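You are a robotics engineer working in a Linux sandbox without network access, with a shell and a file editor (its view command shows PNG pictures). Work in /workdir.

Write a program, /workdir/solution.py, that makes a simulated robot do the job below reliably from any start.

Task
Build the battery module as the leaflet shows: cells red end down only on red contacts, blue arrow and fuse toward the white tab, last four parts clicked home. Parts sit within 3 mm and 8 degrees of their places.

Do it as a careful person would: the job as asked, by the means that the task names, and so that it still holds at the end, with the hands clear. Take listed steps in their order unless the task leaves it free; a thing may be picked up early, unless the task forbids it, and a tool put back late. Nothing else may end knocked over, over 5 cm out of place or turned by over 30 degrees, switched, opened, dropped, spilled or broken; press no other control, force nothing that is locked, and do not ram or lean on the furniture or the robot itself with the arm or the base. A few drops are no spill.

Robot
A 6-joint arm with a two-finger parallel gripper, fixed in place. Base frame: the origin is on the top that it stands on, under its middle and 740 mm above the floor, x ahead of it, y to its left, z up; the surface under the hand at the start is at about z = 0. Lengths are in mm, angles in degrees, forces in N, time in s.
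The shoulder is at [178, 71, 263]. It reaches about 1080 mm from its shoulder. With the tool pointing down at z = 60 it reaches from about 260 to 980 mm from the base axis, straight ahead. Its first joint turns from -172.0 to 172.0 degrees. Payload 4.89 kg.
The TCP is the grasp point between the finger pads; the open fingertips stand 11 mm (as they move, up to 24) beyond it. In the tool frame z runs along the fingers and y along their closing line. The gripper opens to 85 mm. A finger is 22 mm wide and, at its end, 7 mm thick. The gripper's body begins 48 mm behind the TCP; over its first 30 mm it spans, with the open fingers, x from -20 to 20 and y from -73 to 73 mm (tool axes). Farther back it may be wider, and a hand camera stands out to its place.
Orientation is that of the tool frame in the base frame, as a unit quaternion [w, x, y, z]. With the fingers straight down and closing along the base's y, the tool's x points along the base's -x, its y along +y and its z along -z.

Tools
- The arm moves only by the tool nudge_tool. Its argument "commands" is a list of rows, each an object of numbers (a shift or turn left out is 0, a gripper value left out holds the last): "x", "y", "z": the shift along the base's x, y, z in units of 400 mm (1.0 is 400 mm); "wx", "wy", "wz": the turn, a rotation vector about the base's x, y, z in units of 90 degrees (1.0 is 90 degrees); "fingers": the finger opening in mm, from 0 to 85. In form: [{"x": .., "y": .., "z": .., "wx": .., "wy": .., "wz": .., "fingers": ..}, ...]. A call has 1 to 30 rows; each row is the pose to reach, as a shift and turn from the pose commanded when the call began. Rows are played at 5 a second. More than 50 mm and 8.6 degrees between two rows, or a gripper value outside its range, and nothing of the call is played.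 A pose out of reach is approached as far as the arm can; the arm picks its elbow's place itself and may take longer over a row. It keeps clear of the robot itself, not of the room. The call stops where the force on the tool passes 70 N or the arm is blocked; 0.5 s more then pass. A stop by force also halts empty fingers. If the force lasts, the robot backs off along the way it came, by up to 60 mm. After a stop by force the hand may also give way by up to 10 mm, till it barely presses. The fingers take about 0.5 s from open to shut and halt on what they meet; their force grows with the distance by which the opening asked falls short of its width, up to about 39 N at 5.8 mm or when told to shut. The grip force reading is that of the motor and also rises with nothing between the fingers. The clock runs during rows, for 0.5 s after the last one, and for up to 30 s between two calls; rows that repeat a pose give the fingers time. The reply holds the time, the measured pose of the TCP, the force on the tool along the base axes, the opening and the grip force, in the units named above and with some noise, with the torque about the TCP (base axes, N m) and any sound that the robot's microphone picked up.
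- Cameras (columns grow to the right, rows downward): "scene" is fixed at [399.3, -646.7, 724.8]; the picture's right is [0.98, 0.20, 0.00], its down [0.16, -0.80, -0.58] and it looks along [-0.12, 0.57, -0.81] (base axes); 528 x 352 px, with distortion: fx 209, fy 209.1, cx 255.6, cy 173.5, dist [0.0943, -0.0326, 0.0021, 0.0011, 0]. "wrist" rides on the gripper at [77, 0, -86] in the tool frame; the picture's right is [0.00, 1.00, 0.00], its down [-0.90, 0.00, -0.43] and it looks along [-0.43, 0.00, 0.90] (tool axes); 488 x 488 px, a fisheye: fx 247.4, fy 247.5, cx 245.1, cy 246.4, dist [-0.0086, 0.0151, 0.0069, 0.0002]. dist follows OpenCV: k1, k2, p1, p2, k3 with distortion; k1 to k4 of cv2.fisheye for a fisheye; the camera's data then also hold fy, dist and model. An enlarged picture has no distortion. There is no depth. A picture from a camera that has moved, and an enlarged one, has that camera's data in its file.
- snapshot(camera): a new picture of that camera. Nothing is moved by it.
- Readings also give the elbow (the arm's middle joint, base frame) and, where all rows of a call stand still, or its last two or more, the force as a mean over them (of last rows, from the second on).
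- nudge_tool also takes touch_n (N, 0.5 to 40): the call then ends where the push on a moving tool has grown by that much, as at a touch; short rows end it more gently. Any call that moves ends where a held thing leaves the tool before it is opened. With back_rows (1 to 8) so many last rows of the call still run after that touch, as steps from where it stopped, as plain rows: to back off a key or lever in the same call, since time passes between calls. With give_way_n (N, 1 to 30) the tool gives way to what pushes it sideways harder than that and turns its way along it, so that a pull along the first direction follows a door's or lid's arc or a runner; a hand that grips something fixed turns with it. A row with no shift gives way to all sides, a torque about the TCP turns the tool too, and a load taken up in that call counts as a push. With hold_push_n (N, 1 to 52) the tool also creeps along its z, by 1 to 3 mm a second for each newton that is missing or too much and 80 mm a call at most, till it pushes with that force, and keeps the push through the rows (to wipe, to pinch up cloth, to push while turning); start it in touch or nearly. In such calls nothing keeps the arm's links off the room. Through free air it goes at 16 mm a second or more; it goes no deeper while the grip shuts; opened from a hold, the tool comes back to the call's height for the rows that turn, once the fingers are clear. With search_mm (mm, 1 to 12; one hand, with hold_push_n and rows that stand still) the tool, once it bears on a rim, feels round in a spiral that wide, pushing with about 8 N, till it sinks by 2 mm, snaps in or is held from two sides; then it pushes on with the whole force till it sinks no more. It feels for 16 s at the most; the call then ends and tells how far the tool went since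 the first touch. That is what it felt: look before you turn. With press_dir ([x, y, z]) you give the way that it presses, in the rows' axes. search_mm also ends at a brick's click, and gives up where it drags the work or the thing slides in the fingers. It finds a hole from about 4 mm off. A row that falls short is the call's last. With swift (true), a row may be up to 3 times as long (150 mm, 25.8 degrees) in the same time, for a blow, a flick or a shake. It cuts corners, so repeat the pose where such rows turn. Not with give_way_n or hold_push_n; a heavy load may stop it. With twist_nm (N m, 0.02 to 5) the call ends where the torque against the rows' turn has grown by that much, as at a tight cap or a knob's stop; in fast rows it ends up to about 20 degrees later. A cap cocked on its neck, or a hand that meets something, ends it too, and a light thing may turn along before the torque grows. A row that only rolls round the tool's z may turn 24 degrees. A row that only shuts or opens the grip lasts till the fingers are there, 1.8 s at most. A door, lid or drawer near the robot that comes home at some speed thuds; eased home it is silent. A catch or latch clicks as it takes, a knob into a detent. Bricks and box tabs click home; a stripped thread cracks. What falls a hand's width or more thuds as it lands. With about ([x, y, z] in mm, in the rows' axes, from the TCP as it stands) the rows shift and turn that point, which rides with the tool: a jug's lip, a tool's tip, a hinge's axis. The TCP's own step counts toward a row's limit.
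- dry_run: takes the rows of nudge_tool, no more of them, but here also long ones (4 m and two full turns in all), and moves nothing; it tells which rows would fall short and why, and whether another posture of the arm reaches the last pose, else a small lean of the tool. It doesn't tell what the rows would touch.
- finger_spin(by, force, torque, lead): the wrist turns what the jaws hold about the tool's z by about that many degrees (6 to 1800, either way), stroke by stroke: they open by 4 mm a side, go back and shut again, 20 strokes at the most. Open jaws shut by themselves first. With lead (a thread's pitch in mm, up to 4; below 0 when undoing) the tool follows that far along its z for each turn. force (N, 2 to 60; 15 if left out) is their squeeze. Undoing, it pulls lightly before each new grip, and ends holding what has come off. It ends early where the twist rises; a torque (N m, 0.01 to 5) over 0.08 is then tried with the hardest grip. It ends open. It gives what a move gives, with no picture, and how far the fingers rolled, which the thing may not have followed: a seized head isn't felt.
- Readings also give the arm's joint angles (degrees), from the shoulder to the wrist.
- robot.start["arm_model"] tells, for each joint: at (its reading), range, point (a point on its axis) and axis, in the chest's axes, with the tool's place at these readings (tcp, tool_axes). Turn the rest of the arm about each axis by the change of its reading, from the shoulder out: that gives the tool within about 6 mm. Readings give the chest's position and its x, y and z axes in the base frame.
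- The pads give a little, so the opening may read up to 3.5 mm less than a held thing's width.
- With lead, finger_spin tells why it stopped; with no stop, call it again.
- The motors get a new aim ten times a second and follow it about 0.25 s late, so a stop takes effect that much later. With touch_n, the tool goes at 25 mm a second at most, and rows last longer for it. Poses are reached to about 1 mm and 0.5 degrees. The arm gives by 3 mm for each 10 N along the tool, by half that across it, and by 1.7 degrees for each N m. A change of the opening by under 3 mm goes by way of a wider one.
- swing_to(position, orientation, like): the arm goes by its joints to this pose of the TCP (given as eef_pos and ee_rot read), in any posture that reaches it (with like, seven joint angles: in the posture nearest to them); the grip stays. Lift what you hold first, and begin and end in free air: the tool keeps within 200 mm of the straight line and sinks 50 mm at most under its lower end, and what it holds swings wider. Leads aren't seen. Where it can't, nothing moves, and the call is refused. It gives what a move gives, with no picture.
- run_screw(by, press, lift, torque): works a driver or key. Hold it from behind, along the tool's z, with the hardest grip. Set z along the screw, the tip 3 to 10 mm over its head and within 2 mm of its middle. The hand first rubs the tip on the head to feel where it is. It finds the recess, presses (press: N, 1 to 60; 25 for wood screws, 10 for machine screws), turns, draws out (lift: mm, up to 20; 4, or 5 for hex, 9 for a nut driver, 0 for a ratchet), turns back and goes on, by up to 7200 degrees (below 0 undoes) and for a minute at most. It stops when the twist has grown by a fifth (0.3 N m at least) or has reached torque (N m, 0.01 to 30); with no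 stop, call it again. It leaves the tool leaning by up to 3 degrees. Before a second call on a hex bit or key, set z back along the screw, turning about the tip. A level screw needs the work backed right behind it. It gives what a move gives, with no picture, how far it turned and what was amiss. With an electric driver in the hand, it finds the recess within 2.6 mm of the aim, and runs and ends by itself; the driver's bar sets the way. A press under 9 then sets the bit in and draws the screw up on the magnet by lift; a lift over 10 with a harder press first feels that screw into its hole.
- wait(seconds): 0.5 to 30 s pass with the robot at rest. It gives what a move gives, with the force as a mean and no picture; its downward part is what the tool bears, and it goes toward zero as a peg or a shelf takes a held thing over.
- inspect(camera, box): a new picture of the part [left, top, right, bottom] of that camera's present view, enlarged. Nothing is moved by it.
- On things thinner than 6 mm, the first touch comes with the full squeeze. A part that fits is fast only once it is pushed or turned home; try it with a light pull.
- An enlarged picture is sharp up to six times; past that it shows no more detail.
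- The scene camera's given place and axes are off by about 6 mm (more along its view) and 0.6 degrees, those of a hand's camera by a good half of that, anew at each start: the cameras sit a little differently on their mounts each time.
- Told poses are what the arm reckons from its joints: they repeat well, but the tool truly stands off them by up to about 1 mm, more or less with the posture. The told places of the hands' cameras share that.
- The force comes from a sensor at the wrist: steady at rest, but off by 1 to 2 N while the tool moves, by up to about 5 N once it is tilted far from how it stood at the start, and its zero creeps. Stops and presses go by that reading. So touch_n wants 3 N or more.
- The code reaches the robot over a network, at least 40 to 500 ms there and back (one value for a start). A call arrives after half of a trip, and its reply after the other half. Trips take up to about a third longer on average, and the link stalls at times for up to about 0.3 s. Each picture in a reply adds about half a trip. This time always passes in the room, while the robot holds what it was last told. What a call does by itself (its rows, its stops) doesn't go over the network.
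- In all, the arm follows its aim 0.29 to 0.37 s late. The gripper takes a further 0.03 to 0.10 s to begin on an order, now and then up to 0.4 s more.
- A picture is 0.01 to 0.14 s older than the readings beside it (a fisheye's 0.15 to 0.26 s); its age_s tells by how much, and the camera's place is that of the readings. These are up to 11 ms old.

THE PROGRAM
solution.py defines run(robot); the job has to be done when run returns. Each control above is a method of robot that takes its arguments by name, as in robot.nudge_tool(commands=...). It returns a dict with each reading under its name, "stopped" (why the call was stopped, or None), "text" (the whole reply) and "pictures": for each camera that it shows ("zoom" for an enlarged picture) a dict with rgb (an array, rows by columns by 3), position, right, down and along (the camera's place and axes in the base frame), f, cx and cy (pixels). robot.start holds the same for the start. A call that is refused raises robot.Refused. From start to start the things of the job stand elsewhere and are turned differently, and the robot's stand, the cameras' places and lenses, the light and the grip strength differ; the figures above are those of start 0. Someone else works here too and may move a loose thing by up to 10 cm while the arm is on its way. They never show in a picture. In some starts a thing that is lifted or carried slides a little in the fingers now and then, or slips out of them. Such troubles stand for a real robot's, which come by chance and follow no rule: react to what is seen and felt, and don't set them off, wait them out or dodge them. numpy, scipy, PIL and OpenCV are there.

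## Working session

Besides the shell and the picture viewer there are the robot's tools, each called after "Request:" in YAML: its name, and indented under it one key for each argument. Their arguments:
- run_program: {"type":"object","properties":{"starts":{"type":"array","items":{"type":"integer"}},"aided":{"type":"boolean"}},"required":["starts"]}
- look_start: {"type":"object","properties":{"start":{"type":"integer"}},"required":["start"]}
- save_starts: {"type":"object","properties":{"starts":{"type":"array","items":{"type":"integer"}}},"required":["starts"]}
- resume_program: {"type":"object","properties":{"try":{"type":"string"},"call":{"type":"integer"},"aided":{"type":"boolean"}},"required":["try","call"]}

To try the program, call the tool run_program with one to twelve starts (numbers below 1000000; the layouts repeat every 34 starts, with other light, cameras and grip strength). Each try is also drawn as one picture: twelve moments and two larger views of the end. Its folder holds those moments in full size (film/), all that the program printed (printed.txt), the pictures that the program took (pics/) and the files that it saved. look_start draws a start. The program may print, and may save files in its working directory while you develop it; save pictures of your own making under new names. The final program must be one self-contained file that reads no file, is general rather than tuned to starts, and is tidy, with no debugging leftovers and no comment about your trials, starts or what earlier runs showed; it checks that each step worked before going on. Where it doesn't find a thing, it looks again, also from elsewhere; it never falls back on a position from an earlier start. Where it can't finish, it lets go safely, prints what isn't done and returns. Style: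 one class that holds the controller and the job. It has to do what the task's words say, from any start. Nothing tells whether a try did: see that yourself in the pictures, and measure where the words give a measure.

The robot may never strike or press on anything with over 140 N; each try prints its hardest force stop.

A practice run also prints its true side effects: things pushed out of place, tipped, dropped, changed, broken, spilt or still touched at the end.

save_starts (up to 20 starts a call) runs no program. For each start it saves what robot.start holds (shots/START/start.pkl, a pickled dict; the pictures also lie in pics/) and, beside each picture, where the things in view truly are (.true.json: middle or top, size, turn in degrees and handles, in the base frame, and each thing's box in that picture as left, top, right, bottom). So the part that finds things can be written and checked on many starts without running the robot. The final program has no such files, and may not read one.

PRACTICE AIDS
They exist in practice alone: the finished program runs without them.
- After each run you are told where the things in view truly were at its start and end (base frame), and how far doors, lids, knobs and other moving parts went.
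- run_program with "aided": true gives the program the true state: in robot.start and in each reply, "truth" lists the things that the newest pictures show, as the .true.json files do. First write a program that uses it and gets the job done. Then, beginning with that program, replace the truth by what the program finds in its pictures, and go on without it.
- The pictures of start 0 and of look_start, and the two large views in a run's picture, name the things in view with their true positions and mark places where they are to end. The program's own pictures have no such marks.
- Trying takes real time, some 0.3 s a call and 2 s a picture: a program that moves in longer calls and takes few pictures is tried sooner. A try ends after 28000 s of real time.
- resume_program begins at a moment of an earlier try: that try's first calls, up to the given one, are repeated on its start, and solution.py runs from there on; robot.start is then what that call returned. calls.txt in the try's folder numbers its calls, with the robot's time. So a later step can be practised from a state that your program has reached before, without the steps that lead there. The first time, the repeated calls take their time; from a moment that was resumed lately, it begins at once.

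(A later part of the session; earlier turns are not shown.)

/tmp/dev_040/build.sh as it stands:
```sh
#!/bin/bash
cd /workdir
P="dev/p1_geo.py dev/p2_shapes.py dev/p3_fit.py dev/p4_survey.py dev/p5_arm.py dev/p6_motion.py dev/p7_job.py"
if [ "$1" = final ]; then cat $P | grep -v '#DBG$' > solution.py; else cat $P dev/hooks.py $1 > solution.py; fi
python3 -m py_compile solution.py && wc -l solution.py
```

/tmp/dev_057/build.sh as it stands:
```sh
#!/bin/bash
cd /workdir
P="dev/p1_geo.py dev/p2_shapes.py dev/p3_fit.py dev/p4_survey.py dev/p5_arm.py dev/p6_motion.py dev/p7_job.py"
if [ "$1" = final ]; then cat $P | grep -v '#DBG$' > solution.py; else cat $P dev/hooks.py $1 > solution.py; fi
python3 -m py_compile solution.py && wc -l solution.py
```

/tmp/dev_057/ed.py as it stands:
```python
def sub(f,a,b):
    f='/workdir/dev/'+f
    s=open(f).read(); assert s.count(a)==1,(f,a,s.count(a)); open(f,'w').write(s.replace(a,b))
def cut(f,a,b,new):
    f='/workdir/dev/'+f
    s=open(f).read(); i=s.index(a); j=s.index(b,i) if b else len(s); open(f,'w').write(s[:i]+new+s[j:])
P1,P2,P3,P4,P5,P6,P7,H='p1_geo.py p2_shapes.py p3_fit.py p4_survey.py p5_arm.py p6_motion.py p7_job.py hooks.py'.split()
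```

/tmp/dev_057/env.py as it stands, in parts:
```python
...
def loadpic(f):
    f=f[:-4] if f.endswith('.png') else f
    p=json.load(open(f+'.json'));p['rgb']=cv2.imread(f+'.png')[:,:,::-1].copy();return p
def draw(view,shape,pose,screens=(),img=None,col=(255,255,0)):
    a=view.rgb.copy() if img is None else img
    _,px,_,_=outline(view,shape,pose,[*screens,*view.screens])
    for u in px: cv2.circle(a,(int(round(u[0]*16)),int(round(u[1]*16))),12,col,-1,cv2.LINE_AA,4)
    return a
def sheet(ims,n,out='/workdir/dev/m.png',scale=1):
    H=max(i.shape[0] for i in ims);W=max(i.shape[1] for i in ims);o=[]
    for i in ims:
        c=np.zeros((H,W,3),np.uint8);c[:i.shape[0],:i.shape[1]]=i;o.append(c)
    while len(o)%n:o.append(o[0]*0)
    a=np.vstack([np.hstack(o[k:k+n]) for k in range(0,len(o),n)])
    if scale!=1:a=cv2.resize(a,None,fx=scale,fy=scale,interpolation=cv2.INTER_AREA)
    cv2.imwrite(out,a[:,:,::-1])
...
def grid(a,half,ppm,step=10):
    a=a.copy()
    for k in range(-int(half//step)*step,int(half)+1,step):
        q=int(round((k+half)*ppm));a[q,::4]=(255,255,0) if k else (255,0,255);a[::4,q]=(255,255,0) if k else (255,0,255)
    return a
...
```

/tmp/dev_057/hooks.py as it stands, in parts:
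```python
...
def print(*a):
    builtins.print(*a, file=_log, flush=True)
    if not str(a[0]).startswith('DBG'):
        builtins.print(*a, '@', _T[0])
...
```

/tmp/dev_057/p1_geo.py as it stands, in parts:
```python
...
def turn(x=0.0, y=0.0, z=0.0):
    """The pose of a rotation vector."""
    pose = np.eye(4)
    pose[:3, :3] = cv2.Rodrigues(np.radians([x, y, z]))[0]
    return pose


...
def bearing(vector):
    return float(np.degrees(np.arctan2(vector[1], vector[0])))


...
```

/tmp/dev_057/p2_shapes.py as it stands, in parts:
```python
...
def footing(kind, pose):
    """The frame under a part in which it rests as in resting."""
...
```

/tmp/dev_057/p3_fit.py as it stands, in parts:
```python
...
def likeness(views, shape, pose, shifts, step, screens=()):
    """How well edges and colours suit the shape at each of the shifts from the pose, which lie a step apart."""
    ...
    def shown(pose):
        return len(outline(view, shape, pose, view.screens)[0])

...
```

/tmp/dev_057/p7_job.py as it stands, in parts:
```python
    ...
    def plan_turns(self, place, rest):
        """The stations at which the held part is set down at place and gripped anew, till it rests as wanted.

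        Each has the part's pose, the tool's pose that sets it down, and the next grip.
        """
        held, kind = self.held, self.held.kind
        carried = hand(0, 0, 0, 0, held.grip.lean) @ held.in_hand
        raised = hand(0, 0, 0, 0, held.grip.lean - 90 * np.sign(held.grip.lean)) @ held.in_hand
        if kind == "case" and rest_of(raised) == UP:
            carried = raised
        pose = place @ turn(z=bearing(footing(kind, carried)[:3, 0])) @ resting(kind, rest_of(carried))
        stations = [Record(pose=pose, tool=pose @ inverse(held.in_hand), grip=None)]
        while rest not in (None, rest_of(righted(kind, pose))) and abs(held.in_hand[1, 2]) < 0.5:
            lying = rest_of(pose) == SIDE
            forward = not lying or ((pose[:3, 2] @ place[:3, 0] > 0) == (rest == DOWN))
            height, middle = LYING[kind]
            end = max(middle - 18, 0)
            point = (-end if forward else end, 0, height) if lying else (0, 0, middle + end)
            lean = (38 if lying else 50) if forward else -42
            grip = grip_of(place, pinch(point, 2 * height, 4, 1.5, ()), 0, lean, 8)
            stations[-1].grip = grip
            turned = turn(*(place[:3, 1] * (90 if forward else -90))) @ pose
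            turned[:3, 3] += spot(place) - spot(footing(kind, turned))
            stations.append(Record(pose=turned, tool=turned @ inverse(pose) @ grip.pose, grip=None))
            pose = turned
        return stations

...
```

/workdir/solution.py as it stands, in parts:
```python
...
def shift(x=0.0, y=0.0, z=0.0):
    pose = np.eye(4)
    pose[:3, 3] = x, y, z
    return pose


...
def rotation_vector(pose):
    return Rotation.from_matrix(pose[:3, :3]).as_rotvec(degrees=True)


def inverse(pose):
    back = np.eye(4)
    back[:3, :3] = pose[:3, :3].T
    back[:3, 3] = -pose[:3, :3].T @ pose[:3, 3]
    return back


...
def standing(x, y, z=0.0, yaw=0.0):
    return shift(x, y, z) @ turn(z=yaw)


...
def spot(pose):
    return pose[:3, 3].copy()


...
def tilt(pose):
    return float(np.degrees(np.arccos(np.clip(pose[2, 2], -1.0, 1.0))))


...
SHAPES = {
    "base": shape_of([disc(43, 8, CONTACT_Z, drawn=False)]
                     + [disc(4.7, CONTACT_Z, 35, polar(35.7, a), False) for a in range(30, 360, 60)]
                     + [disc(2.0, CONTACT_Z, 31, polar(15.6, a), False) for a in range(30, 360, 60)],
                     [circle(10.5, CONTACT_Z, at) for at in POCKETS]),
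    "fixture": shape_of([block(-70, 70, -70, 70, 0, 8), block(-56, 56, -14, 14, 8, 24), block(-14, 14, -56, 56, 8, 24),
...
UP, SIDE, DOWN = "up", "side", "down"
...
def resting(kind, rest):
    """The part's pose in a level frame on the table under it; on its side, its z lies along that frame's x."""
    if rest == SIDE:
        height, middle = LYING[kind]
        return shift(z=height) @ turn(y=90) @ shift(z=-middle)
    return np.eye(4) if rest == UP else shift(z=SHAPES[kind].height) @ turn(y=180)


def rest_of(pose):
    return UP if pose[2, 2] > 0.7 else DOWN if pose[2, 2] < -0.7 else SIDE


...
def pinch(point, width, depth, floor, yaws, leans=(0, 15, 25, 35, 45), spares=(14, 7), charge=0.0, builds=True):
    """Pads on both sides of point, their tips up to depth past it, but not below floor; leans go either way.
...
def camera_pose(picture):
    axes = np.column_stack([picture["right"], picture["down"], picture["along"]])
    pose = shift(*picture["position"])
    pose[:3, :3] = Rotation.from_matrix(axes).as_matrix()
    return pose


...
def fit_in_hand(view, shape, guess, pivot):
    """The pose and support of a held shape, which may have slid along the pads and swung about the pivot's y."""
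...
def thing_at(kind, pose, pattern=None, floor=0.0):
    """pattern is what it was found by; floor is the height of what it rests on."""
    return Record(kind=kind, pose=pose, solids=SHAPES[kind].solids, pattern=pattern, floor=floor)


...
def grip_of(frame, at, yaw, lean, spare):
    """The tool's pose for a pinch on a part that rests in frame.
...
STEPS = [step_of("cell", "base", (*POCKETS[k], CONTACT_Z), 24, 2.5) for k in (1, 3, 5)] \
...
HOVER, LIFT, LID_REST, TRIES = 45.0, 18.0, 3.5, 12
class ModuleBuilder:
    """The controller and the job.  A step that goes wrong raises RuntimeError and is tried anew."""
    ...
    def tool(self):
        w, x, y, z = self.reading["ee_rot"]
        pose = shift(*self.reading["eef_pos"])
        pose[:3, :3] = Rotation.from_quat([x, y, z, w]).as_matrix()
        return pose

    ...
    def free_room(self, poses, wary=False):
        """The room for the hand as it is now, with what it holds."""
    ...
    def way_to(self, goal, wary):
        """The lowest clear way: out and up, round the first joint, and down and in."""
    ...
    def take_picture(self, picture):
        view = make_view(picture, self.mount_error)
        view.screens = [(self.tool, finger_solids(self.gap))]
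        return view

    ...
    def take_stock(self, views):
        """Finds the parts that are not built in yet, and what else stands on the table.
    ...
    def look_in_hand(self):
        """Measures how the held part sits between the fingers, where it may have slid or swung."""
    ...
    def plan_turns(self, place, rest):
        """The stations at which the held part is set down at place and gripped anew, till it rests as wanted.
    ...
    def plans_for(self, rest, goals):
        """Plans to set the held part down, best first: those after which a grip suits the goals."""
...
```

```bash
cd /workdir && sed -n 140,520p solution.py
```

```text
POCKETS = [polar(PITCH, angle) for angle in range(0, 360, 60)] + [np.zeros(2)]

SHAPES = {
    "base": shape_of([disc(43, 8, CONTACT_Z, drawn=False)]
                     + [disc(4.7, CONTACT_Z, 35, polar(35.7, a), False) for a in range(30, 360, 60)]
                     + [disc(2.0, CONTACT_Z, 31, polar(15.6, a), False) for a in range(30, 360, 60)],
                     [circle(10.5, CONTACT_Z, at) for at in POCKETS]),
    "fixture": shape_of([block(-70, 70, -70, 70, 0, 8), block(-56, 56, -14, 14, 8, 24), block(-14, 14, -56, 56, 8, 24),
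                         disc(43, 8, 36)]),
    "cell": shape_of([disc(13, 0.7, 51.3), disc(13, 51.3, 64.8)], [circle(4.5, 65.3, corners=18), circle(10.5, 0.2)],
                     paint=[("red", np.vstack([circle(13.2, 58), circle(9, 65)])), ("green", circle(13.2, 28))]),
    "bus plate": shape_of([disc(40, 8, 12), block(-4, 4, -7, 7, 12, 51.5)],
                          [np.array([[30.5, -7, 12.3], [39.5, 0, 12.3], [30.5, 7, 12.3]])]
                          + [carry(turn(z=a), rectangle(-20.2, 20.2, 18.4, 28.4, 12.3)) for a in (0, 120, 240)],
                          3.0, [("blue", circle(2, 12.3, (33.5, 0), 6))], 360),
    "sleeve": shape_of([disc(16, 0, 26)], [circle(10.0, 26), circle(10.0, 0)]),
    "board": shape_of([disc(38.5, 0, 2.5), block(18.3, 31.7, -17, 17, 2.5, 16.3),
                       block(-31.7, -18.7, -13.2, 13.2, 2.5, 20)],
                      [rectangle(-4.4, 4.4, -7.4, 7.4, 2.5), rectangle(23.6, 26.4, -13.3, 13.3, 16.3)],
                      2.5, [("dark", rectangle(20.5, 29.5, -12, 12, 16.4))], 360),
    "cap": shape_of([disc(12.35, 0.3, 17.9)],
                    paint=[("blue", np.vstack([circle(8, 18.1, corners=8), circle(12.7, 9, corners=8)]))]),
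    "fuse": shape_of([block(-4.25, 4.25, -14.15, 14.15, 12.1, 32.4), block(-0.4, 0.4, -12.9, -5.1, 0, 12),
                      block(-0.4, 0.4, 5.1, 12.9, 0, 12)], spacing=1.2, period=180,
                     paint=[("orange", np.array(list(itertools.product((-4.6, 4.6), (-11, 0, 11), (16, 29)))))]),
    "case": shape_of([disc(42.8, 0, 136)], [circle(41.4, 136), circle(41.4, 0)], 4.0),
    "lid": shape_of([disc(40.6, 0, 6, drawn=False), disc(43, 6, 14)],
                    [circle(38, 14), rectangle(-2.8, 2.8, -36, 36, 14)], 3.0, period=180),
    "rack": shape_of([block(-105, 105, -55, 55, 0, RACK_Z), block(-97, 97, -47, 47, RACK_Z, 18)]),
    "rest": shape_of([block(-24, -16, -30, 30, 0, 9), block(16, 24, -30, 30, 0, 9), block(-16, 16, -4, 4, 0, 9)]),
    "fuse block": shape_of([block(-25, 25, -20, 20, 0, 4), block(-19, 19, -8, 8, 4, 18)]),
    "leaflet": shape_of([block(-195, -z / 2, -212, 212, z, z + 45) for z in range(0, 270, 45)]),
}


# ---------------------------------------------------------------- how parts rest and how they are gripped

UP, SIDE, DOWN = "up", "side", "down"
LYING = {"cell": (13.0, 32.5), "fuse": (4.5, 22.5), "sleeve": (16.0, 13.0), "cap": (12.5, 9.0), "case": (43.0, 68.0)}
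REVERSIBLE = ("sleeve", "case")


def resting(kind, rest):
    """The part's pose in a level frame on the table under it; on its side, its z lies along that frame's x."""
    if rest == SIDE:
        height, middle = LYING[kind]
        return shift(z=height) @ turn(y=90) @ shift(z=-middle)
    return np.eye(4) if rest == UP else shift(z=SHAPES[kind].height) @ turn(y=180)


def rest_of(pose):
    return UP if pose[2, 2] > 0.7 else DOWN if pose[2, 2] < -0.7 else SIDE


def righted(kind, pose):
    """Of the poses in which the part looks the same, one that is not upside down."""
    return pose @ resting(kind, DOWN) if kind in REVERSIBLE and rest_of(pose) == DOWN else pose


def footing(kind, pose):
    """The frame under a part in which it rests as in resting."""
    rest = rest_of(pose)
    if rest == SIDE:
        rolls = [pose @ turn(z=roll) for roll in np.arange(0, 360, SHAPES[kind].period or 1.0)]
        pose = min(rolls, key=lambda rolled: rolled[2, 0])
    return pose @ inverse(resting(kind, rest))


def pinch(point, width, depth, floor, yaws, leans=(0, 15, 25, 35, 45), spares=(14, 7), charge=0.0, builds=True):
    """Pads on both sides of point, their tips up to depth past it, but not below floor; leans go either way.

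    charge is added to the cost of its grips.  Without builds, it only serves to get the part out into the open.
    """
    return Record(point=np.array(point, float), width=width, depth=depth, floor=floor, yaws=yaws, spares=spares,
                  charge=charge, builds=builds, leans=sorted({side * lean for lean in leans for side in (1, -1)}))


def makeshift(*arguments, charge=1.5, **options):
    return pinch(*arguments, **options, charge=charge, builds=False)


ALL_ROUND, ACROSS, ENDWISE = range(0, 360, 15), (0, 180), (90, 270)
PINCHES = {
    ("cell", UP): [pinch((0, 0, 50), 26, 10, 0, ALL_ROUND), pinch((0, 0, 59), 26, 6, 0, ALL_ROUND, [0], charge=1)],
    ("cell", SIDE): [pinch((x, 0, 13), 26, 8, 1.5, ACROSS, charge=abs(x) / 50) for x in (0, -14, 14)]
    + [makeshift((x, 0, 13), 26, 5, 1.5, ACROSS) for x in (-28, 28)]
    + [makeshift((0, y, 13), 65, 6, 1.5, ENDWISE) for y in (0, -6, 6)],
    ("bus plate", UP): [pinch((0, 0, 40), 8, 14, 14, ENDWISE), pinch((0, 0, 40), 14, 14, 14, ACROSS, charge=0.5)],
    ("sleeve", UP): [pinch((0, 0, 16), 32, 10, 1.5, ALL_ROUND)],
    ("sleeve", SIDE): [pinch((0, 0, 16), 32, 8, 1.5, ACROSS), makeshift((0, 0, 16), 26, 8, 1.5, ENDWISE)],
    ("board", UP): [pinch((25, 0, 12), 14, 5.5, 5, ENDWISE, spares=(9,)),
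                    pinch((25, 0, 12), 33.4, 5.5, 5, ACROSS, charge=1),
                    makeshift((-25.2, 0, 14), 13, 6, 5, ENDWISE), makeshift((-25.2, 0, 14), 26.4, 6, 5, ACROSS)],
    ("cap", UP): [pinch((0, 0, 13), 25, 5, 1.5, ALL_ROUND)],
    ("cap", SIDE): [pinch((0, 0, 12.5), 25, 8, 1.5, ACROSS), makeshift((0, 0, 12.5), 18, 8, 1.5, ENDWISE)],
    ("fuse", SIDE): [pinch((2.5, 0, 4.5), 29, 4, 1.2, ACROSS, (0, 15, 30, 38, 45))]
    + [makeshift((x, 0, 4.5), 29, 3, 1.2, ACROSS, (0, 15)) for x in (-12, 11, 15)]
    + [makeshift((-6.1, 0, 4.5), 32.8, 3, 1.2, ENDWISE, (0, 15, 25))]
    + [makeshift((-6.1, y, 4.5), 32.8, 3, 1.2, ENDWISE, [35], charge=2) for y in (-8, 8)]
    + [makeshift((0, 0, 4.5), 36, 3, 1.2, [a for a in ALL_ROUND if a % 90 in (30, 45, 60)], spares=(20,), charge=3)],
    ("case", UP): [pinch((*polar(41.5, a), 118), 3, 12, 0, (a + 90, a - 90), spares=(14,)) for a in ALL_ROUND],
    ("case", SIDE): [makeshift((x, y, 42), 5, 11, 0, ACROSS, (28, 35, 45), spares=(16,), charge=charge)
                     for x, charge in ((71, 0), (-71, 6)) for y in (-41, 41)],
    ("lid", UP): [pinch((0, 0, 10), 5.6, 4, 5, ENDWISE)]
    + [makeshift((*polar(40, a), 10), 6.5, 4, 5, (a + 90, a - 90), spares=(10,))
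       for a in ALL_ROUND if a % 180 in range(45, 136)],
}
PINCHES.update({(kind, DOWN): PINCHES[kind, UP] for kind in ("cell", "cap")})

# ---------------------------------------------------------------- pictures

def camera_pose(picture):
    axes = np.column_stack([picture["right"], picture["down"], picture["along"]])
    pose = shift(*picture["position"])
    pose[:3, :3] = Rotation.from_matrix(axes).as_matrix()
    return pose


def make_view(picture, mount_error=np.eye(4)):
    return Record(rgb=np.asarray(picture["rgb"]), pose=camera_pose(picture) @ mount_error,
                  focal=np.array([picture["f"], picture.get("fy", picture["f"])]),
                  centre=np.array([picture["cx"], picture["cy"]]),
                  fisheye=picture["dist"] if picture.get("model") == "fisheye" else None,
                  slopes={}, classes={}, screens=[])


def to_pixels(view, points):
    """Pixels of points given in the camera's own frame.  An enlarged picture has no fisheye coefficients."""
    side, depth = points[..., :2], points[..., 2:]
    if view.fisheye is None:
        flat = side / np.maximum(depth, 1e-3)
    else:
        off = np.linalg.norm(side, axis=-1, keepdims=True)
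        angle = np.arctan2(off, depth)
        flat = side / np.maximum(off, 1e-9) * angle * np.polyval([*view.fisheye[::-1], 1.0], angle ** 2)
    return flat * view.focal + view.centre


def project(view, points):
    return to_pixels(view, carry(inverse(view.pose), points))


def sample(image, pixels):
    """The image's values at the pixels; zero outside of it."""
    flat = np.clip(pixels, -9.0, 9999.0).reshape(-1, 2).astype(np.float32)
    grid = np.zeros((-(-len(flat) // 1000) * 1000, 2), np.float32)
    grid[:len(flat)] = flat
    values = cv2.remap(image, grid.reshape(-1, 1000, 2), None, cv2.INTER_LINEAR)
    return values.reshape(len(grid), -1)[:len(flat)].reshape(pixels.shape[:-1] + image.shape[2:])


def within(view, pixels, margin=3):
    return np.all((pixels > margin) & (pixels < np.array(view.rgb.shape[1::-1]) - 1 - margin), axis=-1)


def slopes(view, blur):
    """The colour structure tensor (xx, xy, yy) of a picture, blurred by so many pixels."""
    blur = round(max(blur, 1.3) * 2) / 2
    if blur not in view.slopes:
        rgb = (view.rgb.astype(np.float32) / 255.0) ** 0.75
        colours = np.dstack([rgb.mean(axis=2), rgb[..., 0] - rgb[..., 1], rgb[..., 2] - rgb[..., 1]])
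        colours = cv2.GaussianBlur(colours, (0, 0), blur) * float(2.5 * np.hypot(blur, 1.0) / 8.0)
        dx, dy = cv2.Sobel(colours, cv2.CV_32F, 1, 0), cv2.Sobel(colours, cv2.CV_32F, 0, 1)
        view.slopes[blur] = np.dstack([(dx * dx).sum(2), (dx * dy).sum(2), (dy * dy).sum(2)]).astype(np.float32)
    return view.slopes[blur]


def contrast(tensor, pixels, normals):
    """The size of the colour step across the given normals, less the step along them."""
    t = sample(tensor, pixels)
    x, y = normals[..., 0], normals[..., 1]
    return np.sqrt(np.maximum((t[..., 0] - t[..., 2]) * (x * x - y * y) + 4 * t[..., 1] * x * y, 0.0))


# ---------------------------------------------------------------- fitting shapes to edges

FINE = (1.5, 1.2, 0.8, 0.8)  # how far a fit from a close guess looks for edges, round by round


def blocked(solid, points, eye):
    """Whether the convex solid lies between each point and the eye."""
    start, end = points @ solid.normals.T - solid.offsets + 0.15, solid.normals @ eye - solid.offsets + 0.15
    with np.errstate(divide="ignore", invalid="ignore"):
        cut = start / (start - end)
    enter = np.where(start > 0, np.where(end < 0, cut, np.inf), 0.0).max(axis=1)
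    leave = np.where((start <= 0) & (end > 0), cut, 1.0).min(axis=1)
    return enter < leave


def hidden(points, eye, screens):
    """Whether one of the screens, each a pose and its solids, lies between each point and the eye."""
    covered = np.zeros(len(points), bool)
    for pose, solids in screens:
        back = inverse(pose)
        for solid in solids:
            covered |= blocked(solid, carry(back, points), carry(back, eye))
    return covered


def along_lines(starts, ends, spacing):
    counts = np.maximum(np.round(np.linalg.norm(ends - starts, axis=1) / spacing), 1).astype(int)
    line = np.repeat(np.arange(len(starts)), counts)
    share = np.concatenate([(np.arange(n) + 0.5) / n for n in counts])[:, None]
    return starts[line] + share * (ends - starts)[line], unit(ends - starts)[line]


def visible_edges(shape, eye, screens=()):
    """Points and directions on the shape's edges that the eye sees, all in the shape's frame."""
    starts, ends = [], []
    for solid in shape.solids:
        if solid.drawn:
            facing = solid.normals @ eye > solid.offsets
            sides, top, bottom = facing[:-2], facing[-2], facing[-1]
            corners = sides != np.roll(sides, 1) if solid.round else sides | np.roll(sides, 1)
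            for ring, shown in ((solid.upper, sides | top), (solid.lower, sides | bottom)):
                starts.append(ring[shown])
                ends.append(np.roll(ring, -1, axis=0)[shown])
            if solid.upper[0, 2] - solid.lower[0, 2] > 4:
                starts.append(solid.lower[corners])
                ends.append(solid.upper[corners])
    for mark in shape.marks:
        starts.append(mark)
        ends.append(np.roll(mark, -1, axis=0))
    points, directions = along_lines(np.vstack(starts), np.vstack(ends), shape.spacing)
    seen = ~hidden(points, eye, ((np.eye(4), shape.solids), *screens))
    return points[seen], directions[seen]


def outline(view, shape, pose, screens=()):
    """The shape's edge points in a picture: in its frame, as pixels, their normals, and pixels per mm."""
    back = inverse(pose)
    points, directions = visible_edges(shape, carry(back, spot(view.pose)), [(back @ p, s) for p, s in screens])
    pixels = project(view, carry(pose, points))
    run = project(view, carry(pose, points + 0.1 * directions)) - pixels
    scale = view.focal[0] / np.linalg.norm(carry(pose, [0, 0, shape.height / 2]) - spot(view.pose))
    keep = within(view, pixels) & (np.linalg.norm(run, axis=1) > 0.02 * scale)
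    return points[keep], pixels[keep], unit(run[keep])[:, ::-1] * [1, -1], scale


def nearest_edges(view, pixels, normals, reach, blur):
    """How far along each normal the best edge lies, in pixels, and how clear it is (0 to 1)."""
    steps = np.linspace(-reach, reach, 21)
    profile = contrast(slopes(view, blur), pixels[:, None] + steps[:, None] * normals[:, None], normals[:, None])
    inner = profile[:, 1:-1]
    peaks = (inner >= profile[:, :-2]) & (inner > profile[:, 2:])
    merit = peaks * inner / (inner + 0.08) * np.exp(-(steps[1:-1] / reach) ** 2)
    best, rows = merit.argmax(axis=1) + 1, np.arange(len(pixels))
    low, mid, high = (profile[rows, best + k] for k in (-1, 0, 1))
    fine = np.clip(0.5 * (high - low) / np.maximum(2 * mid - low - high, 1e-6), -0.5, 0.5)
    return steps[best] + fine * (steps[1] - steps[0]), peaks[rows, best - 1] * mid ** 2 / (mid ** 2 + 0.04 ** 2)


def align(views, shape, arrange, spread, reaches, screens=(), start=0.0):
    """Least squares of the shape's edges over some numbers that are zero give or take spread.

    arrange(numbers) gives the shape's pose and the cameras' poses.  Returns the numbers and the
    share of the edge points that have an edge of the picture on them.
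    """
    spread = np.asarray(spread, float)
    free, numbers, support = np.flatnonzero(spread), np.zeros(len(spread)) + start, 0.0
    for reach in reaches:
        pose, cameras = arrange(numbers)
        targets = []
        for view, camera in zip(views, cameras):
            moved = Record(**{**vars(view), "pose": camera})
            points, pixels, normals, scale = outline(moved, shape, pose, [*screens, *view.screens])
            if len(points) < 8:
                return numbers, 0.0
            offset, clear = nearest_edges(view, pixels, normals, max(reach * scale, 3.0), 0.15 * reach * scale)
            targets.append((view, points, pixels + offset[:, None] * normals, normals / scale, clear))

        def misses(values):
            pose, cameras = arrange(values)
            return np.concatenate([np.sum((to_pixels(view, carry(inverse(camera) @ pose, points)) - goal) * normals, 1)
                                   for (view, points, goal, normals, _), camera in zip(targets, cameras)])

        clear = np.concatenate([target[4] for target in targets])
        miss = misses(numbers)
        jacobian = np.column_stack([(misses(numbers + 0.01 * np.eye(len(spread))[k]) - miss) / 0.01 for k in free])
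        step, prior = np.zeros(len(free)), np.diag(spread[free] ** -2.0)
        for width in (0.6, 0.4, 0.25, 0.2):
            weight = clear / (1 + ((miss + jacobian @ step) / (width * reach)) ** 2) ** 2 / (0.25 + 0.25 * reach) ** 2
            weighted = jacobian.T * weight
            step = -np.linalg.solve(weighted @ jacobian + prior, weighted @ miss + prior @ numbers[free])
        numbers[free] += step
        support = float(np.mean(clear * (np.abs(miss + jacobian @ step) < 0.45)))
    return numbers, support


def fit(views, shape, guess, spread, frame=None, reaches=(3, 2, 1.2, 0.8, 0.8), screens=()):
    """The pose near the guess that suits the edges best, and its support.

    spread says how far the shape may be shifted and turned along and about the frame's axes.
    """
    frame = shift(*spot(guess)) if frame is None else frame
    held = inverse(frame) @ guess
    cameras = [view.pose for view in views]

    def arrange(numbers):
        return frame @ shift(*numbers[:3]) @ turn(*numbers[3:]) @ held, cameras

    numbers, support = align(views, shape, arrange, spread, reaches, screens)
    return arrange(numbers)[0], support


def painted(view, shape, pose, screens=(), shifts=0.0):
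    """How well the shape's colours show where they belong, from 0 to 1."""
    shares = []
    for colour, points in shape.paint:
        points = carry(pose, points)
        points = points[~hidden(points, spot(view.pose), [(pose, shape.solids), *screens])]
        if len(points):
            shares.append(sample(colour_classes(view)[colour], project(view, points + shifts)).mean(axis=-1))
    return np.mean(shares, axis=0) if shares else 1.0


def lettering(view, case, z, screens):
    """How much print shows on the case's wall at this height; its highlights run lengthwise and do not count."""
    rings = np.array([circle(42.8, z + step, corners=120) for step in np.arange(-10, 10.1, 0.5)])
    middles, eye = carry(case, rings[20]), spot(view.pose)
    facing = np.sum(unit(middles - carry(case, [0, 0, z])) * unit(eye - middles), axis=1) > 0.35
    shown = facing & ~hidden(middles, eye, [*screens, *view.screens]) & within(view, project(view, middles), 30)
    grey = sample(view.rgb.min(axis=2).astype(np.float32), project(view, carry(case, rings)))
    return np.sum(np.abs(np.diff(grey, axis=0)).mean(axis=0)[shown])


def likeness(views, shape, pose, shifts, step, screens=()):
    """How well edges and colours suit the shape at each of the shifts from the pose, which lie a step apart."""
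    score = np.zeros(len(shifts))
    for view in views:
        points, _, normals, scale = outline(view, shape, pose, [*screens, *view.screens])
        if len(points):
            pixels = project(view, carry(pose, points) + shifts[:, None])
            size = contrast(slopes(view, 0.6 * step * scale), pixels, normals)
            score += np.mean(size / (size + 0.1), axis=1) + 0.3 * painted(view, shape, pose, screens, shifts[:, None])
    return score


def scan(views, shape, poses, span, step, screens=(), heights=(0.0,)):
    """The best of the poses, each tried on a grid of shifts."""
    ticks = np.arange(-span, span + step / 2, step)
    shifts = np.array(list(itertools.product(ticks, ticks, heights)))
    scores = np.array([likeness(views, shape, pose, shifts, step, screens) for pose in poses])
    number, place = np.unravel_index(scores.argmax(), scores.shape)
    return shift(*shifts[place]) @ poses[number]


def fit_near(views, shape, goal, screens):
    """The pose and support of a shape that should be at the goal, but may have caught beside or above it."""
    starts = [scan(views, shape, [shift(z=z) @ goal], span, 1.5, screens)
              for z, span in ((0, 0), (0, 3), (6, 9), (14, 9))]
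    fits = [fit(views, shape, start, [1.5, 1.5, 1.5, 1.5, 1.5, 3], screens=screens) for start in starts]
    return max(fits, key=lambda result: result[1] - 0.008 * np.linalg.norm(spot(result[0]) - spot(goal)))


def fit_in_hand(view, shape, guess, pivot):
    """The pose and support of a held shape, which may have slid along the pads and swung about the pivot's y."""
    def shown(pose):
        return len(outline(view, shape, pose, view.screens)[0])

    slides = np.array(list(itertools.product(np.arange(-12, 12.1, 0.75), (-0.8, 0.0, 0.8), np.arange(-3, 30.1, 1.5))))
    lengths, swings = np.linalg.norm(slides, axis=1), np.arange(-12, 13, 3)
    swung = [pivot @ turn(y=swing) @ inverse(pivot) @ guess for swing in swings]
    worth = np.minimum(np.array([shown(pose) for pose in swung]) / max(0.8 * shown(guess), 1), 1.0) ** 0.5
    scores = np.array([likeness([view], shape, pose, slides @ pivot[:3, :3].T, 0.75) for pose in swung])
    scores = worth[:, None] * scores - 0.004 * (np.abs(swings)[:, None] + lengths)
    results = []
    for reach, play, charge in ((2.5, 3, 0.0), (np.inf, np.inf, 0.05)):
        near = np.where((lengths < reach) & (np.abs(swings)[:, None] <= play), scores, -1.0)
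        swing, slide = np.unravel_index(near.argmax(), near.shape)
        move = shift(*(pivot[:3, :3] @ slides[slide]))
        pose, support = fit([view], shape, move @ swung[swing], [1, 1, 1, 1, 2, 1], move @ pivot, FINE)
        results.append((pose, worth[swing] * support - charge))
        if results[0][1] > 0.75:
            break
    return max(results, key=lambda result: result[1])


def fit_freely(views, shape, middle, screens):
    """The pose and support of a shape whose middle is within some 25 mm of this point, however it is turned."""
    fits, centring = [], shift(z=-shape.height / 2)
```

```bash
cd /workdir && cat > dev/t_502.py <<'E'
import json,sys,time,copy
exec(open('/workdir/solution.py').read())
exec(open('/workdir/dev/env.py').read().split("np.set_printoptions")[1].join(["np.set_printoptions",""]) if 0 else "np.set_printoptions"+open('/workdir/dev/env.py').read().split("np.set_printoptions")[1])
D='/workdir/runs/057_start502/pics/'
P=lambda n: loadpic(D+n)
first=P('000_wrist')
MOUNT=shift(77,0,-86); MOUNT[:3,:3]=Rotation.from_matrix(np.column_stack([[0,1,0],[-0.9,0,-0.43],[-0.43,0,0.9]])).as_matrix()
class Fake:
    Refused=type('R',(Exception,),{})
    def __init__(s): s.start=s.read(camera_pose(first)@inverse(MOUNT)); s.start['pictures']={'wrist':first}; s.pic=None
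    def read(s,tool,gap=85):
        x,y,z,w=Rotation.from_matrix(tool[:3,:3]).as_quat()
        return dict(eef_pos=spot(tool),ee_rot=[w,x,y,z],wrist_force=[0,0,0],finger_gap=gap,text='',stopped=None)
    def dry_run(s,**k): return dict(text='')
    def inspect(s,**k): return dict(text='',pictures={'zoom':s.pic})
r=Fake(); m=ModuleBuilder(r)
def at(n,gap=24.5):
    r.pic=P(n); m.reading=r.read(camera_pose(r.pic)@inverse(MOUNT),gap); m.aim=m.tool
m.base=standing(501,-310,0,180)
def views_of(ns):
    V=[]
    for n in ns: at(n); V.append(m.take_picture(r.pic))
    return V
ims=[]
for names in (('133_zoom','142_zoom'),('220_zoom','228_zoom')):
    place=standing(0,0,0,0)
    g0=grip_of(place,pinch((0,0,50),26,10,0,()),0,0,14)
    m.held=Record(kind='cell',solids=SHAPES['cell'].solids,grip=g0,in_hand=inverse(g0.pose),as_taken=inverse(g0.pose),doubt=0)
    st=m.plan_turns(place,DOWN)
    for k,n in enumerate(names):
        g=st[k].grip; ih=inverse(g.pose)@st[k].pose
        m.held=Record(kind='cell',solids=SHAPES['cell'].solids,grip=g,in_hand=ih,as_taken=ih,doubt=0)
        at(n); v=m.take_picture(r.pic); a=draw(v,SHAPES['cell'],m.tool@ih,col=(0,255,255))
        pose,sup=fit_in_hand(v,SHAPES['cell'],m.tool@ih,m.tool@g.pivot)
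        m.look_in_hand()
        print(n,sup,'slide',spot(inverse(g.pivot)@m.held.in_hand@inverse(ih)@g.pivot),rotation_vector(m.held.in_hand@inverse(ih)))
        ims.append(draw(v,SHAPES['cell'],m.tool@m.held.in_hand,img=a))
sheet(ims,4)
held=m.held
m.steps=list(STEPS[4:]); m.built=[thing_at('cell',m.base@standing(*s.at)@resting('cell',s.rest)) for s in STEPS[:4]]
m.take_stock(views_of(['237_wrist','240_wrist','243_wrist']))
print([(t.kind,spot(t.pose).round().tolist(),rest_of(t.pose)) for t in m.things+m.fixed])
m.failures=1
plans=m.plans_for(None,())
print(len(plans))
for st in plans[:6]:
    goal=shift(z=HOVER)@st[0].tool
    print(spot(st[0].pose),rest_of(st[0].pose),spot(st[0].tool),180-tilt(goal),m.free_room([m.aim,goal]),m.way_to(goal,False) is not None)
E
python3 dev/t_502.py
```

```text
133_zoom 0.933463216620632 slide [ 1.89 -0.   -0.45] [-0.   -0.08  0.  ]
142_zoom 0.9180084363933747 slide [ 1.54  0.   -0.73] [ 0.   -0.06  0.  ]
220_zoom 0.40253478358639255 slide [11.94 -0.   29.93] [-0.  -5.9  0. ]
228_zoom 0.4069348867392195 slide [11.94  0.   -1.81] [ 0.   -6.87 -0.  ]
[('case', [831.0, -451.0, 0.0], 'up'), ('cell', [822.0, -271.0, 0.0], 'up'), ('cell', [918.0, -268.0, 0.0], 'up'), ('board', [501.0, -601.0, 0.0], 'up'), ('fuse', [274.0, -214.0, 4.0], 'side'), ('cap', [234.0, -157.0, 0.0], 'up'), ('bus plate', [399.0, -172.0, 0.0], 'up'), ('lid', [126.0, -793.0, 0.0], 'up'), ('rack', [765.0, -295.0, 0.0], 'up'), ('fuse block', [249.0, -292.0, 0.0], 'up'), ('rest', [354.0, -355.0, 0.0], 'up'), ('sleeve', [168.0, -376.0, 0.0], 'up'), ('fixture', [501.0, -310.0, 0.0], 'up')]
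43
[ 508.02 -107.02   13.  ] side [ 521.36 -120.36   34.66] 31.13462732670436 [3. 3.] True
[508.02 -77.02  13.  ] side [521.36 -90.36  34.66] 31.13462732670436 [3. 3.] True
[ 498.5 -130.    13. ] side [ 517.37 -130.     34.66] 31.13462732670436 [3. 3.] True
[ 538.02 -107.02   13.  ] side [ 551.36 -120.36   34.66] 31.13462732670436 [3. 3.] True
[531.  -97.5  13. ] side [ 531.   -116.37   34.66] 31.13462732670436 [3. 3.] True
[ 568.02 -107.02   13.  ] side [ 581.36 -120.36   34.66] 31.13462732670436 [3. 3.] True
```

View /workdir/dev/m.png

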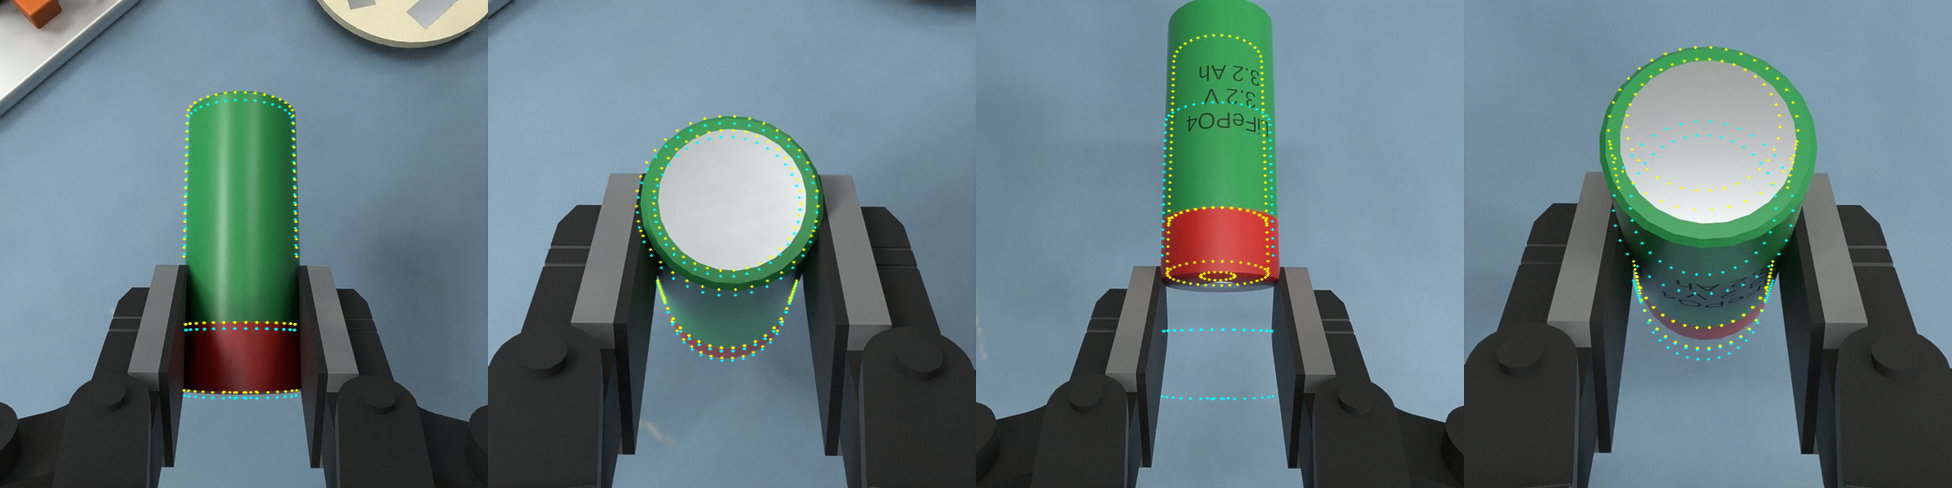

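```bash
cd /workdir && sed -i 's/m.base=standing(501,-310,0,180)/m.base=standing(501,-310,0,90)/' dev/t_502.py && cat >> dev/t_502.py <<'E'
g=held.grip
for swing in (-14,-10,-5,0,5,10,14):
  for sl in ((0,0),(12,0),(12,30),(-12,30),(12,15)):
    held.in_hand=g.pivot@shift(sl[0],0,sl[1])@turn(y=swing)@inverse(g.pivot)@held.as_taken
    t=time.time(); plans=m.plans_for(None,()); t1=time.time()
    ok=[m.way_to(shift(z=HOVER)@st[0].tool,False) is not None for st in plans[:2]]
    print(swing,sl,len(plans),ok,rest_of(plans[0][0].pose) if plans else None,round(t1-t,1),round(time.time()-t1,1))
E
python3 dev/t_502.py
```

```text
133_zoom 0.933463216620632 slide [ 1.89 -0.   -0.45] [-0.   -0.08  0.  ]
142_zoom 0.9180084363933747 slide [ 1.54  0.   -0.73] [ 0.   -0.06  0.  ]
220_zoom 0.40253478358639255 slide [11.94 -0.   29.93] [-0.  -5.9  0. ]
228_zoom 0.4069348867392195 slide [11.94  0.   -1.81] [ 0.   -6.87 -0.  ]
[('case', [831.0, -451.0, 0.0], 'up'), ('cell', [822.0, -271.0, 0.0], 'up'), ('cell', [918.0, -268.0, 0.0], 'up'), ('board', [255.0, -580.0, 0.0], 'up'), ('fuse', [249.0, -236.0, 4.0], 'side'), ('cap', [234.0, -157.0, 0.0], 'up'), ('bus plate', [399.0, -172.0, 0.0], 'up'), ('rack', [765.0, -295.0, 0.0], 'up'), ('fuse block', [249.0, -292.0, 0.0], 'up'), ('rest', [354.0, -355.0, 0.0], 'up'), ('sleeve', [168.0, -376.0, 0.0], 'up'), ('fixture', [501.0, -310.0, 0.0], 'up'), ('leaflet', [570.0, -532.0, 0.0], 'up')]
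45
[ 538.02 -107.02   13.  ] side [ 551.36 -120.36   34.66] 31.13462732670436 [3. 3.] True
[ 508.02 -107.02   13.  ] side [ 521.36 -120.36   34.66] 31.13462732670436 [3. 3.] True
[ 568.02 -107.02   13.  ] side [ 581.36 -120.36   34.66] 31.13462732670436 [3. 3.] True
[568.02 -77.02  13.  ] side [581.36 -90.36  34.66] 31.13462732670436 [3. 3.] True
[508.02 -77.02  13.  ] side [521.36 -90.36  34.66] 31.13462732670436 [3. 3.] True
[ 528.5 -130.    13. ] side [ 547.37 -130.     34.66] 31.13462732670436 [3. 3.] True
-14 (0, 0) 43 [True, True] side 0.4 0.0
-14 (12, 0) 45 [True, True] side 0.4 0.0
-14 (12, 30) 47 [True, True] side 0.4 0.0
-14 (-12, 30) 47 [True, True] side 0.4 0.0
-14 (12, 15) 47 [True, True] side 0.4 0.0
-10 (0, 0) 43 [True, True] side 0.4 0.0
-10 (12, 0) 46 [True, True] side 0.4 0.0
-10 (12, 30) 45 [True, True] side 0.5 0.0
-10 (-12, 30) 44 [True, True] side 0.6 0.0
-10 (12, 15) 46 [True, True] side 0.5 0.0
-5 (0, 0) 47 [True, True] side 0.5 0.0
-5 (12, 0) 43 [True, True] side 0.5 0.0
-5 (12, 30) 43 [True, True] side 0.5 0.0
-5 (-12, 30) 45 [True, True] side 0.5 0.0
-5 (12, 15) 44 [True, True] side 0.5 0.0
0 (0, 0) 44 [True, True] side 0.5 0.0
0 (12, 0) 44 [True, True] side 0.5 0.0
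0 (12, 30) 45 [True, True] side 0.5 0.0
0 (-12, 30) 45 [True, True] side 0.6 0.0
0 (12, 15) 46 [True, True] side 0.5 0.0
5 (0, 0) 44 [True, True] side 0.5 0.0
5 (12, 0) 46 [True, True] side 0.6 0.0
5 (12, 30) 41 [True, True] side 0.5 0.0
5 (-12, 30) 47 [True, True] side 0.7 0.0
5 (12, 15) 41 [True, True] side 0.5 0.0
10 (0, 0) 42 [True, True] side 0.7 0.0
10 (12, 0) 46 [True, True] side 0.7 0.0
10 (12, 30) 42 [True, True] side 0.6 0.0
10 (-12, 30) 45 [True, True] side 0.7 0.0
10 (12, 15) 44 [True, True] side 0.6 0.0
14 (0, 0) 0 [] None 4.2 0.0
14 (12, 0) 42 [True, True] side 0.6 0.0
14 (12, 30) 42 [True, True] side 0.6 0.0
14 (-12, 30) 44 [True, True] side 0.8 0.0
14 (12, 15) 41 [True, True] side 0.6 0.0
```

```bash
cd /workdir && cat dev/ed.py; cat dev/x_stress.py; python3 - <<'E'
s=open('/workdir/dev/t_502.py').read()
s=s[:s.index("g=held.grip\n")]
open('/workdir/dev/t_502.py','w').write(s)
open('/workdir/dev/t_502b.py','w').write(s+'''
for yaw in range(0,360,45):
    place=standing(0,0,0,0)
    g0=grip_of(place,pinch((0,0,50),26,10,0,()),yaw,0,14)
    m.held=Record(kind='cell',solids=SHAPES['cell'].solids,grip=g0,in_hand=inverse(g0.pose),as_taken=inverse(g0.pose),doubt=0)
    st=m.plan_turns(place,DOWN)
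    g=st[1].grip; ih=inverse(g.pose)@st[1].pose
    m.held=Record(kind='cell',solids=SHAPES['cell'].solids,grip=g,in_hand=ih,as_taken=ih,doubt=0)
    t=time.time(); plans=m.plans_for(None,())
    print('first grip yaw',yaw,'plans',len(plans),[round(180-tilt(p[0].tool)) for p in plans[:1]],round(time.time()-t,1))
''')
E
python3 dev/t_502b.py | tail -8; grep -n "def fit_in_hand" -A24 dev/p3_fit.py; ls runs | tail -40
```

```text
def sub(f,a,b):
    f='/workdir/dev/'+f
    s=open(f).read(); assert s.count(a)==1,(f,a,s.count(a)); open(f,'w').write(s.replace(a,b))
def cut(f,a,b,new):
    f='/workdir/dev/'+f
    s=open(f).read(); i=s.index(a); j=s.index(b,i) if b else len(s); open(f,'w').write(s[:i]+new+s[j:])
P1,P2,P3,P4,P5,P6,P7,H='p1_geo.py p2_shapes.py p3_fit.py p4_survey.py p5_arm.py p6_motion.py p7_job.py hooks.py'.split()


def wiggle(self, point, load):
    self.opening = 0.0
    goals = [hand(*point[:2], point[2] + 10 + tip_length(0), bearing(self.base[:3, 0]) + yaw) for yaw in (0, 180)]
    self.travel(*(goals[k] for k in np.argsort(self.effort(goals))))
    self.move(shift(z=-5) @ self.aim, 8)
    snaps, zero = self.snaps, self.force
    self.creep(self.aim[2, 3] - 12, load, zero)
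    centre = self.aim
    for k in range(24):
        if self.snaps < snaps:
            break
        self.play([shift(*polar(0.8 + 0.1 * k, 137 * k)) @ centre])
        print('DBG wiggle', k, self.force - zero)
    self.ease_off()
    self.back_off(30)
    print('wiggled: snaps', self.snaps)


_secure, _clasp, MODE = ModuleBuilder.secure, ModuleBuilder.clasp_case, []
def _cl(self, lid):
    before = self.snaps
    _clasp(self, lid)
    print('clasp', before, '->', self.snaps)
ModuleBuilder.clasp_case = _cl
def _sec(self):
    if len(self.built) == 13:
        if not MODE:
            _secure(self)
            MODE.append(int(self.reading['time'] * 10) % 3)
            print('mode', MODE[0])
            if MODE[0]:
                wiggle(self, spot(self.built[-1].pose) + self.base[:3, :3] @ PRESS_POINTS['case'], 18)
        return
    if len(self.built) == 14 and len(MODE) == 1:
        MODE.append(1)
        if MODE[0] == 0:
            _secure(self)
            wiggle(self, spot(self.built[-1].pose) + [0, 0, 14], 18)
        if MODE[0] != 1:
            self.clasp_case(spot(self.built[-1].pose))
    _secure(self)
ModuleBuilder.secure = _sec
first grip yaw 0 plans 43 [38] 0.5
first grip yaw 45 plans 44 [56] 0.6
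first grip yaw 90 plans 0 [] 4.0
first grip yaw 135 plans 0 [] 3.8
first grip yaw 180 plans 0 [] 4.5
first grip yaw 225 plans 0 [] 4.6
first grip yaw 270 plans 0 [] 4.3
first grip yaw 315 plans 43 [56] 0.6
248:def fit_in_hand(view, shape, guess, pivot):
249-    """The pose and support of a held shape, which may have slid along the pads and swung about the pivot's y."""
250-    def shown(pose):
251-        return len(outline(view, shape, pose, view.screens)[0])
252-
253-    slides = np.array(list(itertools.product(np.arange(-12, 12.1, 0.75), (-0.8, 0.0, 0.8), np.arange(-3, 30.1, 1.5))))
254-    lengths, swings = np.linalg.norm(slides, axis=1), np.arange(-12, 13, 3)
255-    swung = [pivot @ turn(y=swing) @ inverse(pivot) @ guess for swing in swings]
256-    worth = np.minimum(np.array([shown(pose) for pose in swung]) / max(0.8 * shown(guess), 1), 1.0) ** 0.5
257-    scores = np.array([likeness([view], shape, pose, slides @ pivot[:3, :3].T, 0.75) for pose in swung])
258-    scores = worth[:, None] * scores - 0.004 * (np.abs(swings)[:, None] + lengths)
259-    results = []
260-    for reach, play, charge in ((2.5, 3, 0.0), (np.inf, np.inf, 0.05)):
261-        near = np.where((lengths < reach) & (np.abs(swings)[:, None] <= play), scores, -1.0)
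262-        swing, slide = np.unravel_index(near.argmax(), near.shape)
263-        move = shift(*(pivot[:3, :3] @ slides[slide]))
264-        pose, support = fit([view], shape, move @ swung[swing], [1, 1, 1, 1, 2, 1], move @ pivot, FINE)
265-        results.append((pose, worth[swing] * support - charge))
266-        if results[0][1] > 0.75:
267-            break
268-    return max(results, key=lambda result: result[1])
269-
270-
271-def fit_freely(views, shape, middle, screens):
272-    """The pose and support of a shape whose middle is within some 25 mm of this point, however it is turned."""
040_start431
040_start432
040_start433
041_start425
042_start425
043_start425
044_start425
045_start425
046_start425
047_start425
048_start425
049_start425
050_start425
051_start425
052_start425
053_start425
054_start425
055_start300
055_start301
055_start302
055_start303
055_start304
055_start305
055_start306
055_start307
055_start308
055_start309
056_start308
057_start500
057_start501
057_start502
057_start503
057_start504
057_start505
057_start506
057_start507
057_start508
057_start509
057_start510
057_start511
```

```bash
cd /workdir && cp -r dev /tmp/dev_v2_before_roll && grep -n "def look_in_hand" -A14 dev/p7_job.py && python3 - <<'E'
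exec(open('/workdir/dev/ed.py').read())
sub(P7,'''        pose = place @ turn(z=bearing(footing(kind, carried)[:3, 0])) @ resting(kind, rest_of(carried))
''','''        under = footing(kind, carried)
        pose = place @ turn(z=bearing(under[:3, 0])) @ inverse(under) @ carried
''')
cut(P3,'''    slides = np.array(list(itertools.product(np.arange(-12, 12.1, 0.75)''','''        move = shift(*(pivot[:3, :3] @ slides[slide]))''','''    grid = np.array(list(itertools.product(np.arange(-24, 24.1, 0.75), (-0.8, 0.0, 0.8), np.arange(-3, 30.1, 1.5))))
    results = []
    for reach, play, charge in ((2.5, 3, 0.0), (36, 12, 0.05)):
        slides, swings = grid[np.linalg.norm(grid, axis=1) < reach], np.arange(-play, play + 1, 3)
        swung = [pivot @ turn(y=swing) @ inverse(pivot) @ guess for swing in swings]
        worth = np.minimum(np.array([shown(pose) for pose in swung]) / max(0.8 * shown(guess), 1), 1.0) ** 0.5
        scores = np.array([likeness([view], shape, pose, slides @ pivot[:3, :3].T, 0.75) for pose in swung])
        scores = worth[:, None] * scores - 0.004 * (np.abs(swings)[:, None] + np.linalg.norm(slides, axis=1))
        swing, slide = np.unravel_index(scores.argmax(), scores.shape)
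''')
E
dev/build.sh final && python3 dev/t_502b.py; ls runs/*/d*.pkl | wc -l; ls -d runs/0[2345]*/ | sed 's/_start.*//' | sort | uniq -c | tr '\n' ' '; nproc
```

```text
1866 solution.py
133_zoom 0.933463216620632 slide [ 1.89 -0.   -0.45] [-0.   -0.08  0.  ]
142_zoom 0.9180084363933747 slide [ 1.54  0.   -0.73] [ 0.   -0.06  0.  ]
220_zoom 0.40253478358639255 slide [11.94 -0.   29.93] [-0.  -5.9  0. ]
228_zoom 0.4069348867392195 slide [11.94  0.   -1.81] [ 0.   -6.87 -0.  ]
[('case', [831.0, -451.0, 0.0], 'up'), ('cell', [822.0, -271.0, 0.0], 'up'), ('cell', [918.0, -268.0, 0.0], 'up'), ('board', [255.0, -580.0, 0.0], 'up'), ('fuse', [249.0, -236.0, 4.0], 'side'), ('cap', [234.0, -157.0, 0.0], 'up'), ('bus plate', [399.0, -172.0, 0.0], 'up'), ('rack', [765.0, -295.0, 0.0], 'up'), ('fuse block', [249.0, -292.0, 0.0], 'up'), ('rest', [354.0, -355.0, 0.0], 'up'), ('sleeve', [168.0, -376.0, 0.0], 'up'), ('fixture', [501.0, -310.0, 0.0], 'up'), ('leaflet', [570.0, -532.0, 0.0], 'up')]
45
[ 538.02 -107.02   13.  ] side [ 551.36 -120.36   34.66] 31.13462732670436 [3. 3.] True
[ 508.02 -107.02   13.  ] side [ 521.36 -120.36   34.66] 31.13462732670436 [3. 3.] True
[ 568.02 -107.02   13.  ] side [ 581.36 -120.36   34.66] 31.13462732670436 [3. 3.] True
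[568.02 -77.02  13.  ] side [581.36 -90.36  34.66] 31.13462732670436 [3. 3.] True
[508.02 -77.02  13.  ] side [521.36 -90.36  34.66] 31.13462732670436 [3. 3.] True
[ 528.5 -130.    13. ] side [ 547.37 -130.     34.66] 31.13462732670436 [3. 3.] True
first grip yaw 0 plans 43 [38] 0.4
first grip yaw 45 plans 44 [56] 0.6
first grip yaw 90 plans 0 [] 3.6
first grip yaw 135 plans 0 [] 3.4
first grip yaw 180 plans 0 [] 3.4
first grip yaw 225 plans 0 [] 3.3
first grip yaw 270 plans 0 [] 3.7
first grip yaw 315 plans 43 [56] 0.5
6432
      1 runs/020       1 runs/021       1 runs/022       1 runs/023       1 runs/024       1 runs/025       1 runs/026       1 runs/027      12 runs/028       1 runs/029       1 runs/030      12 runs/031      12 runs/032      12 runs/033      12 runs/034       1 runs/035       1 runs/036      12 runs/037      12 runs/038      12 runs/039      10 runs/040       1 runs/041       1 runs/042       1 runs/043       1 runs/044       1 runs/045       1 runs/046       1 runs/047       1 runs/048       1 runs/049       1 runs/050       1 runs/051       1 runs/052       1 runs/053       1 runs/054      10 runs/055       1 runs/056      12 runs/057 2
```

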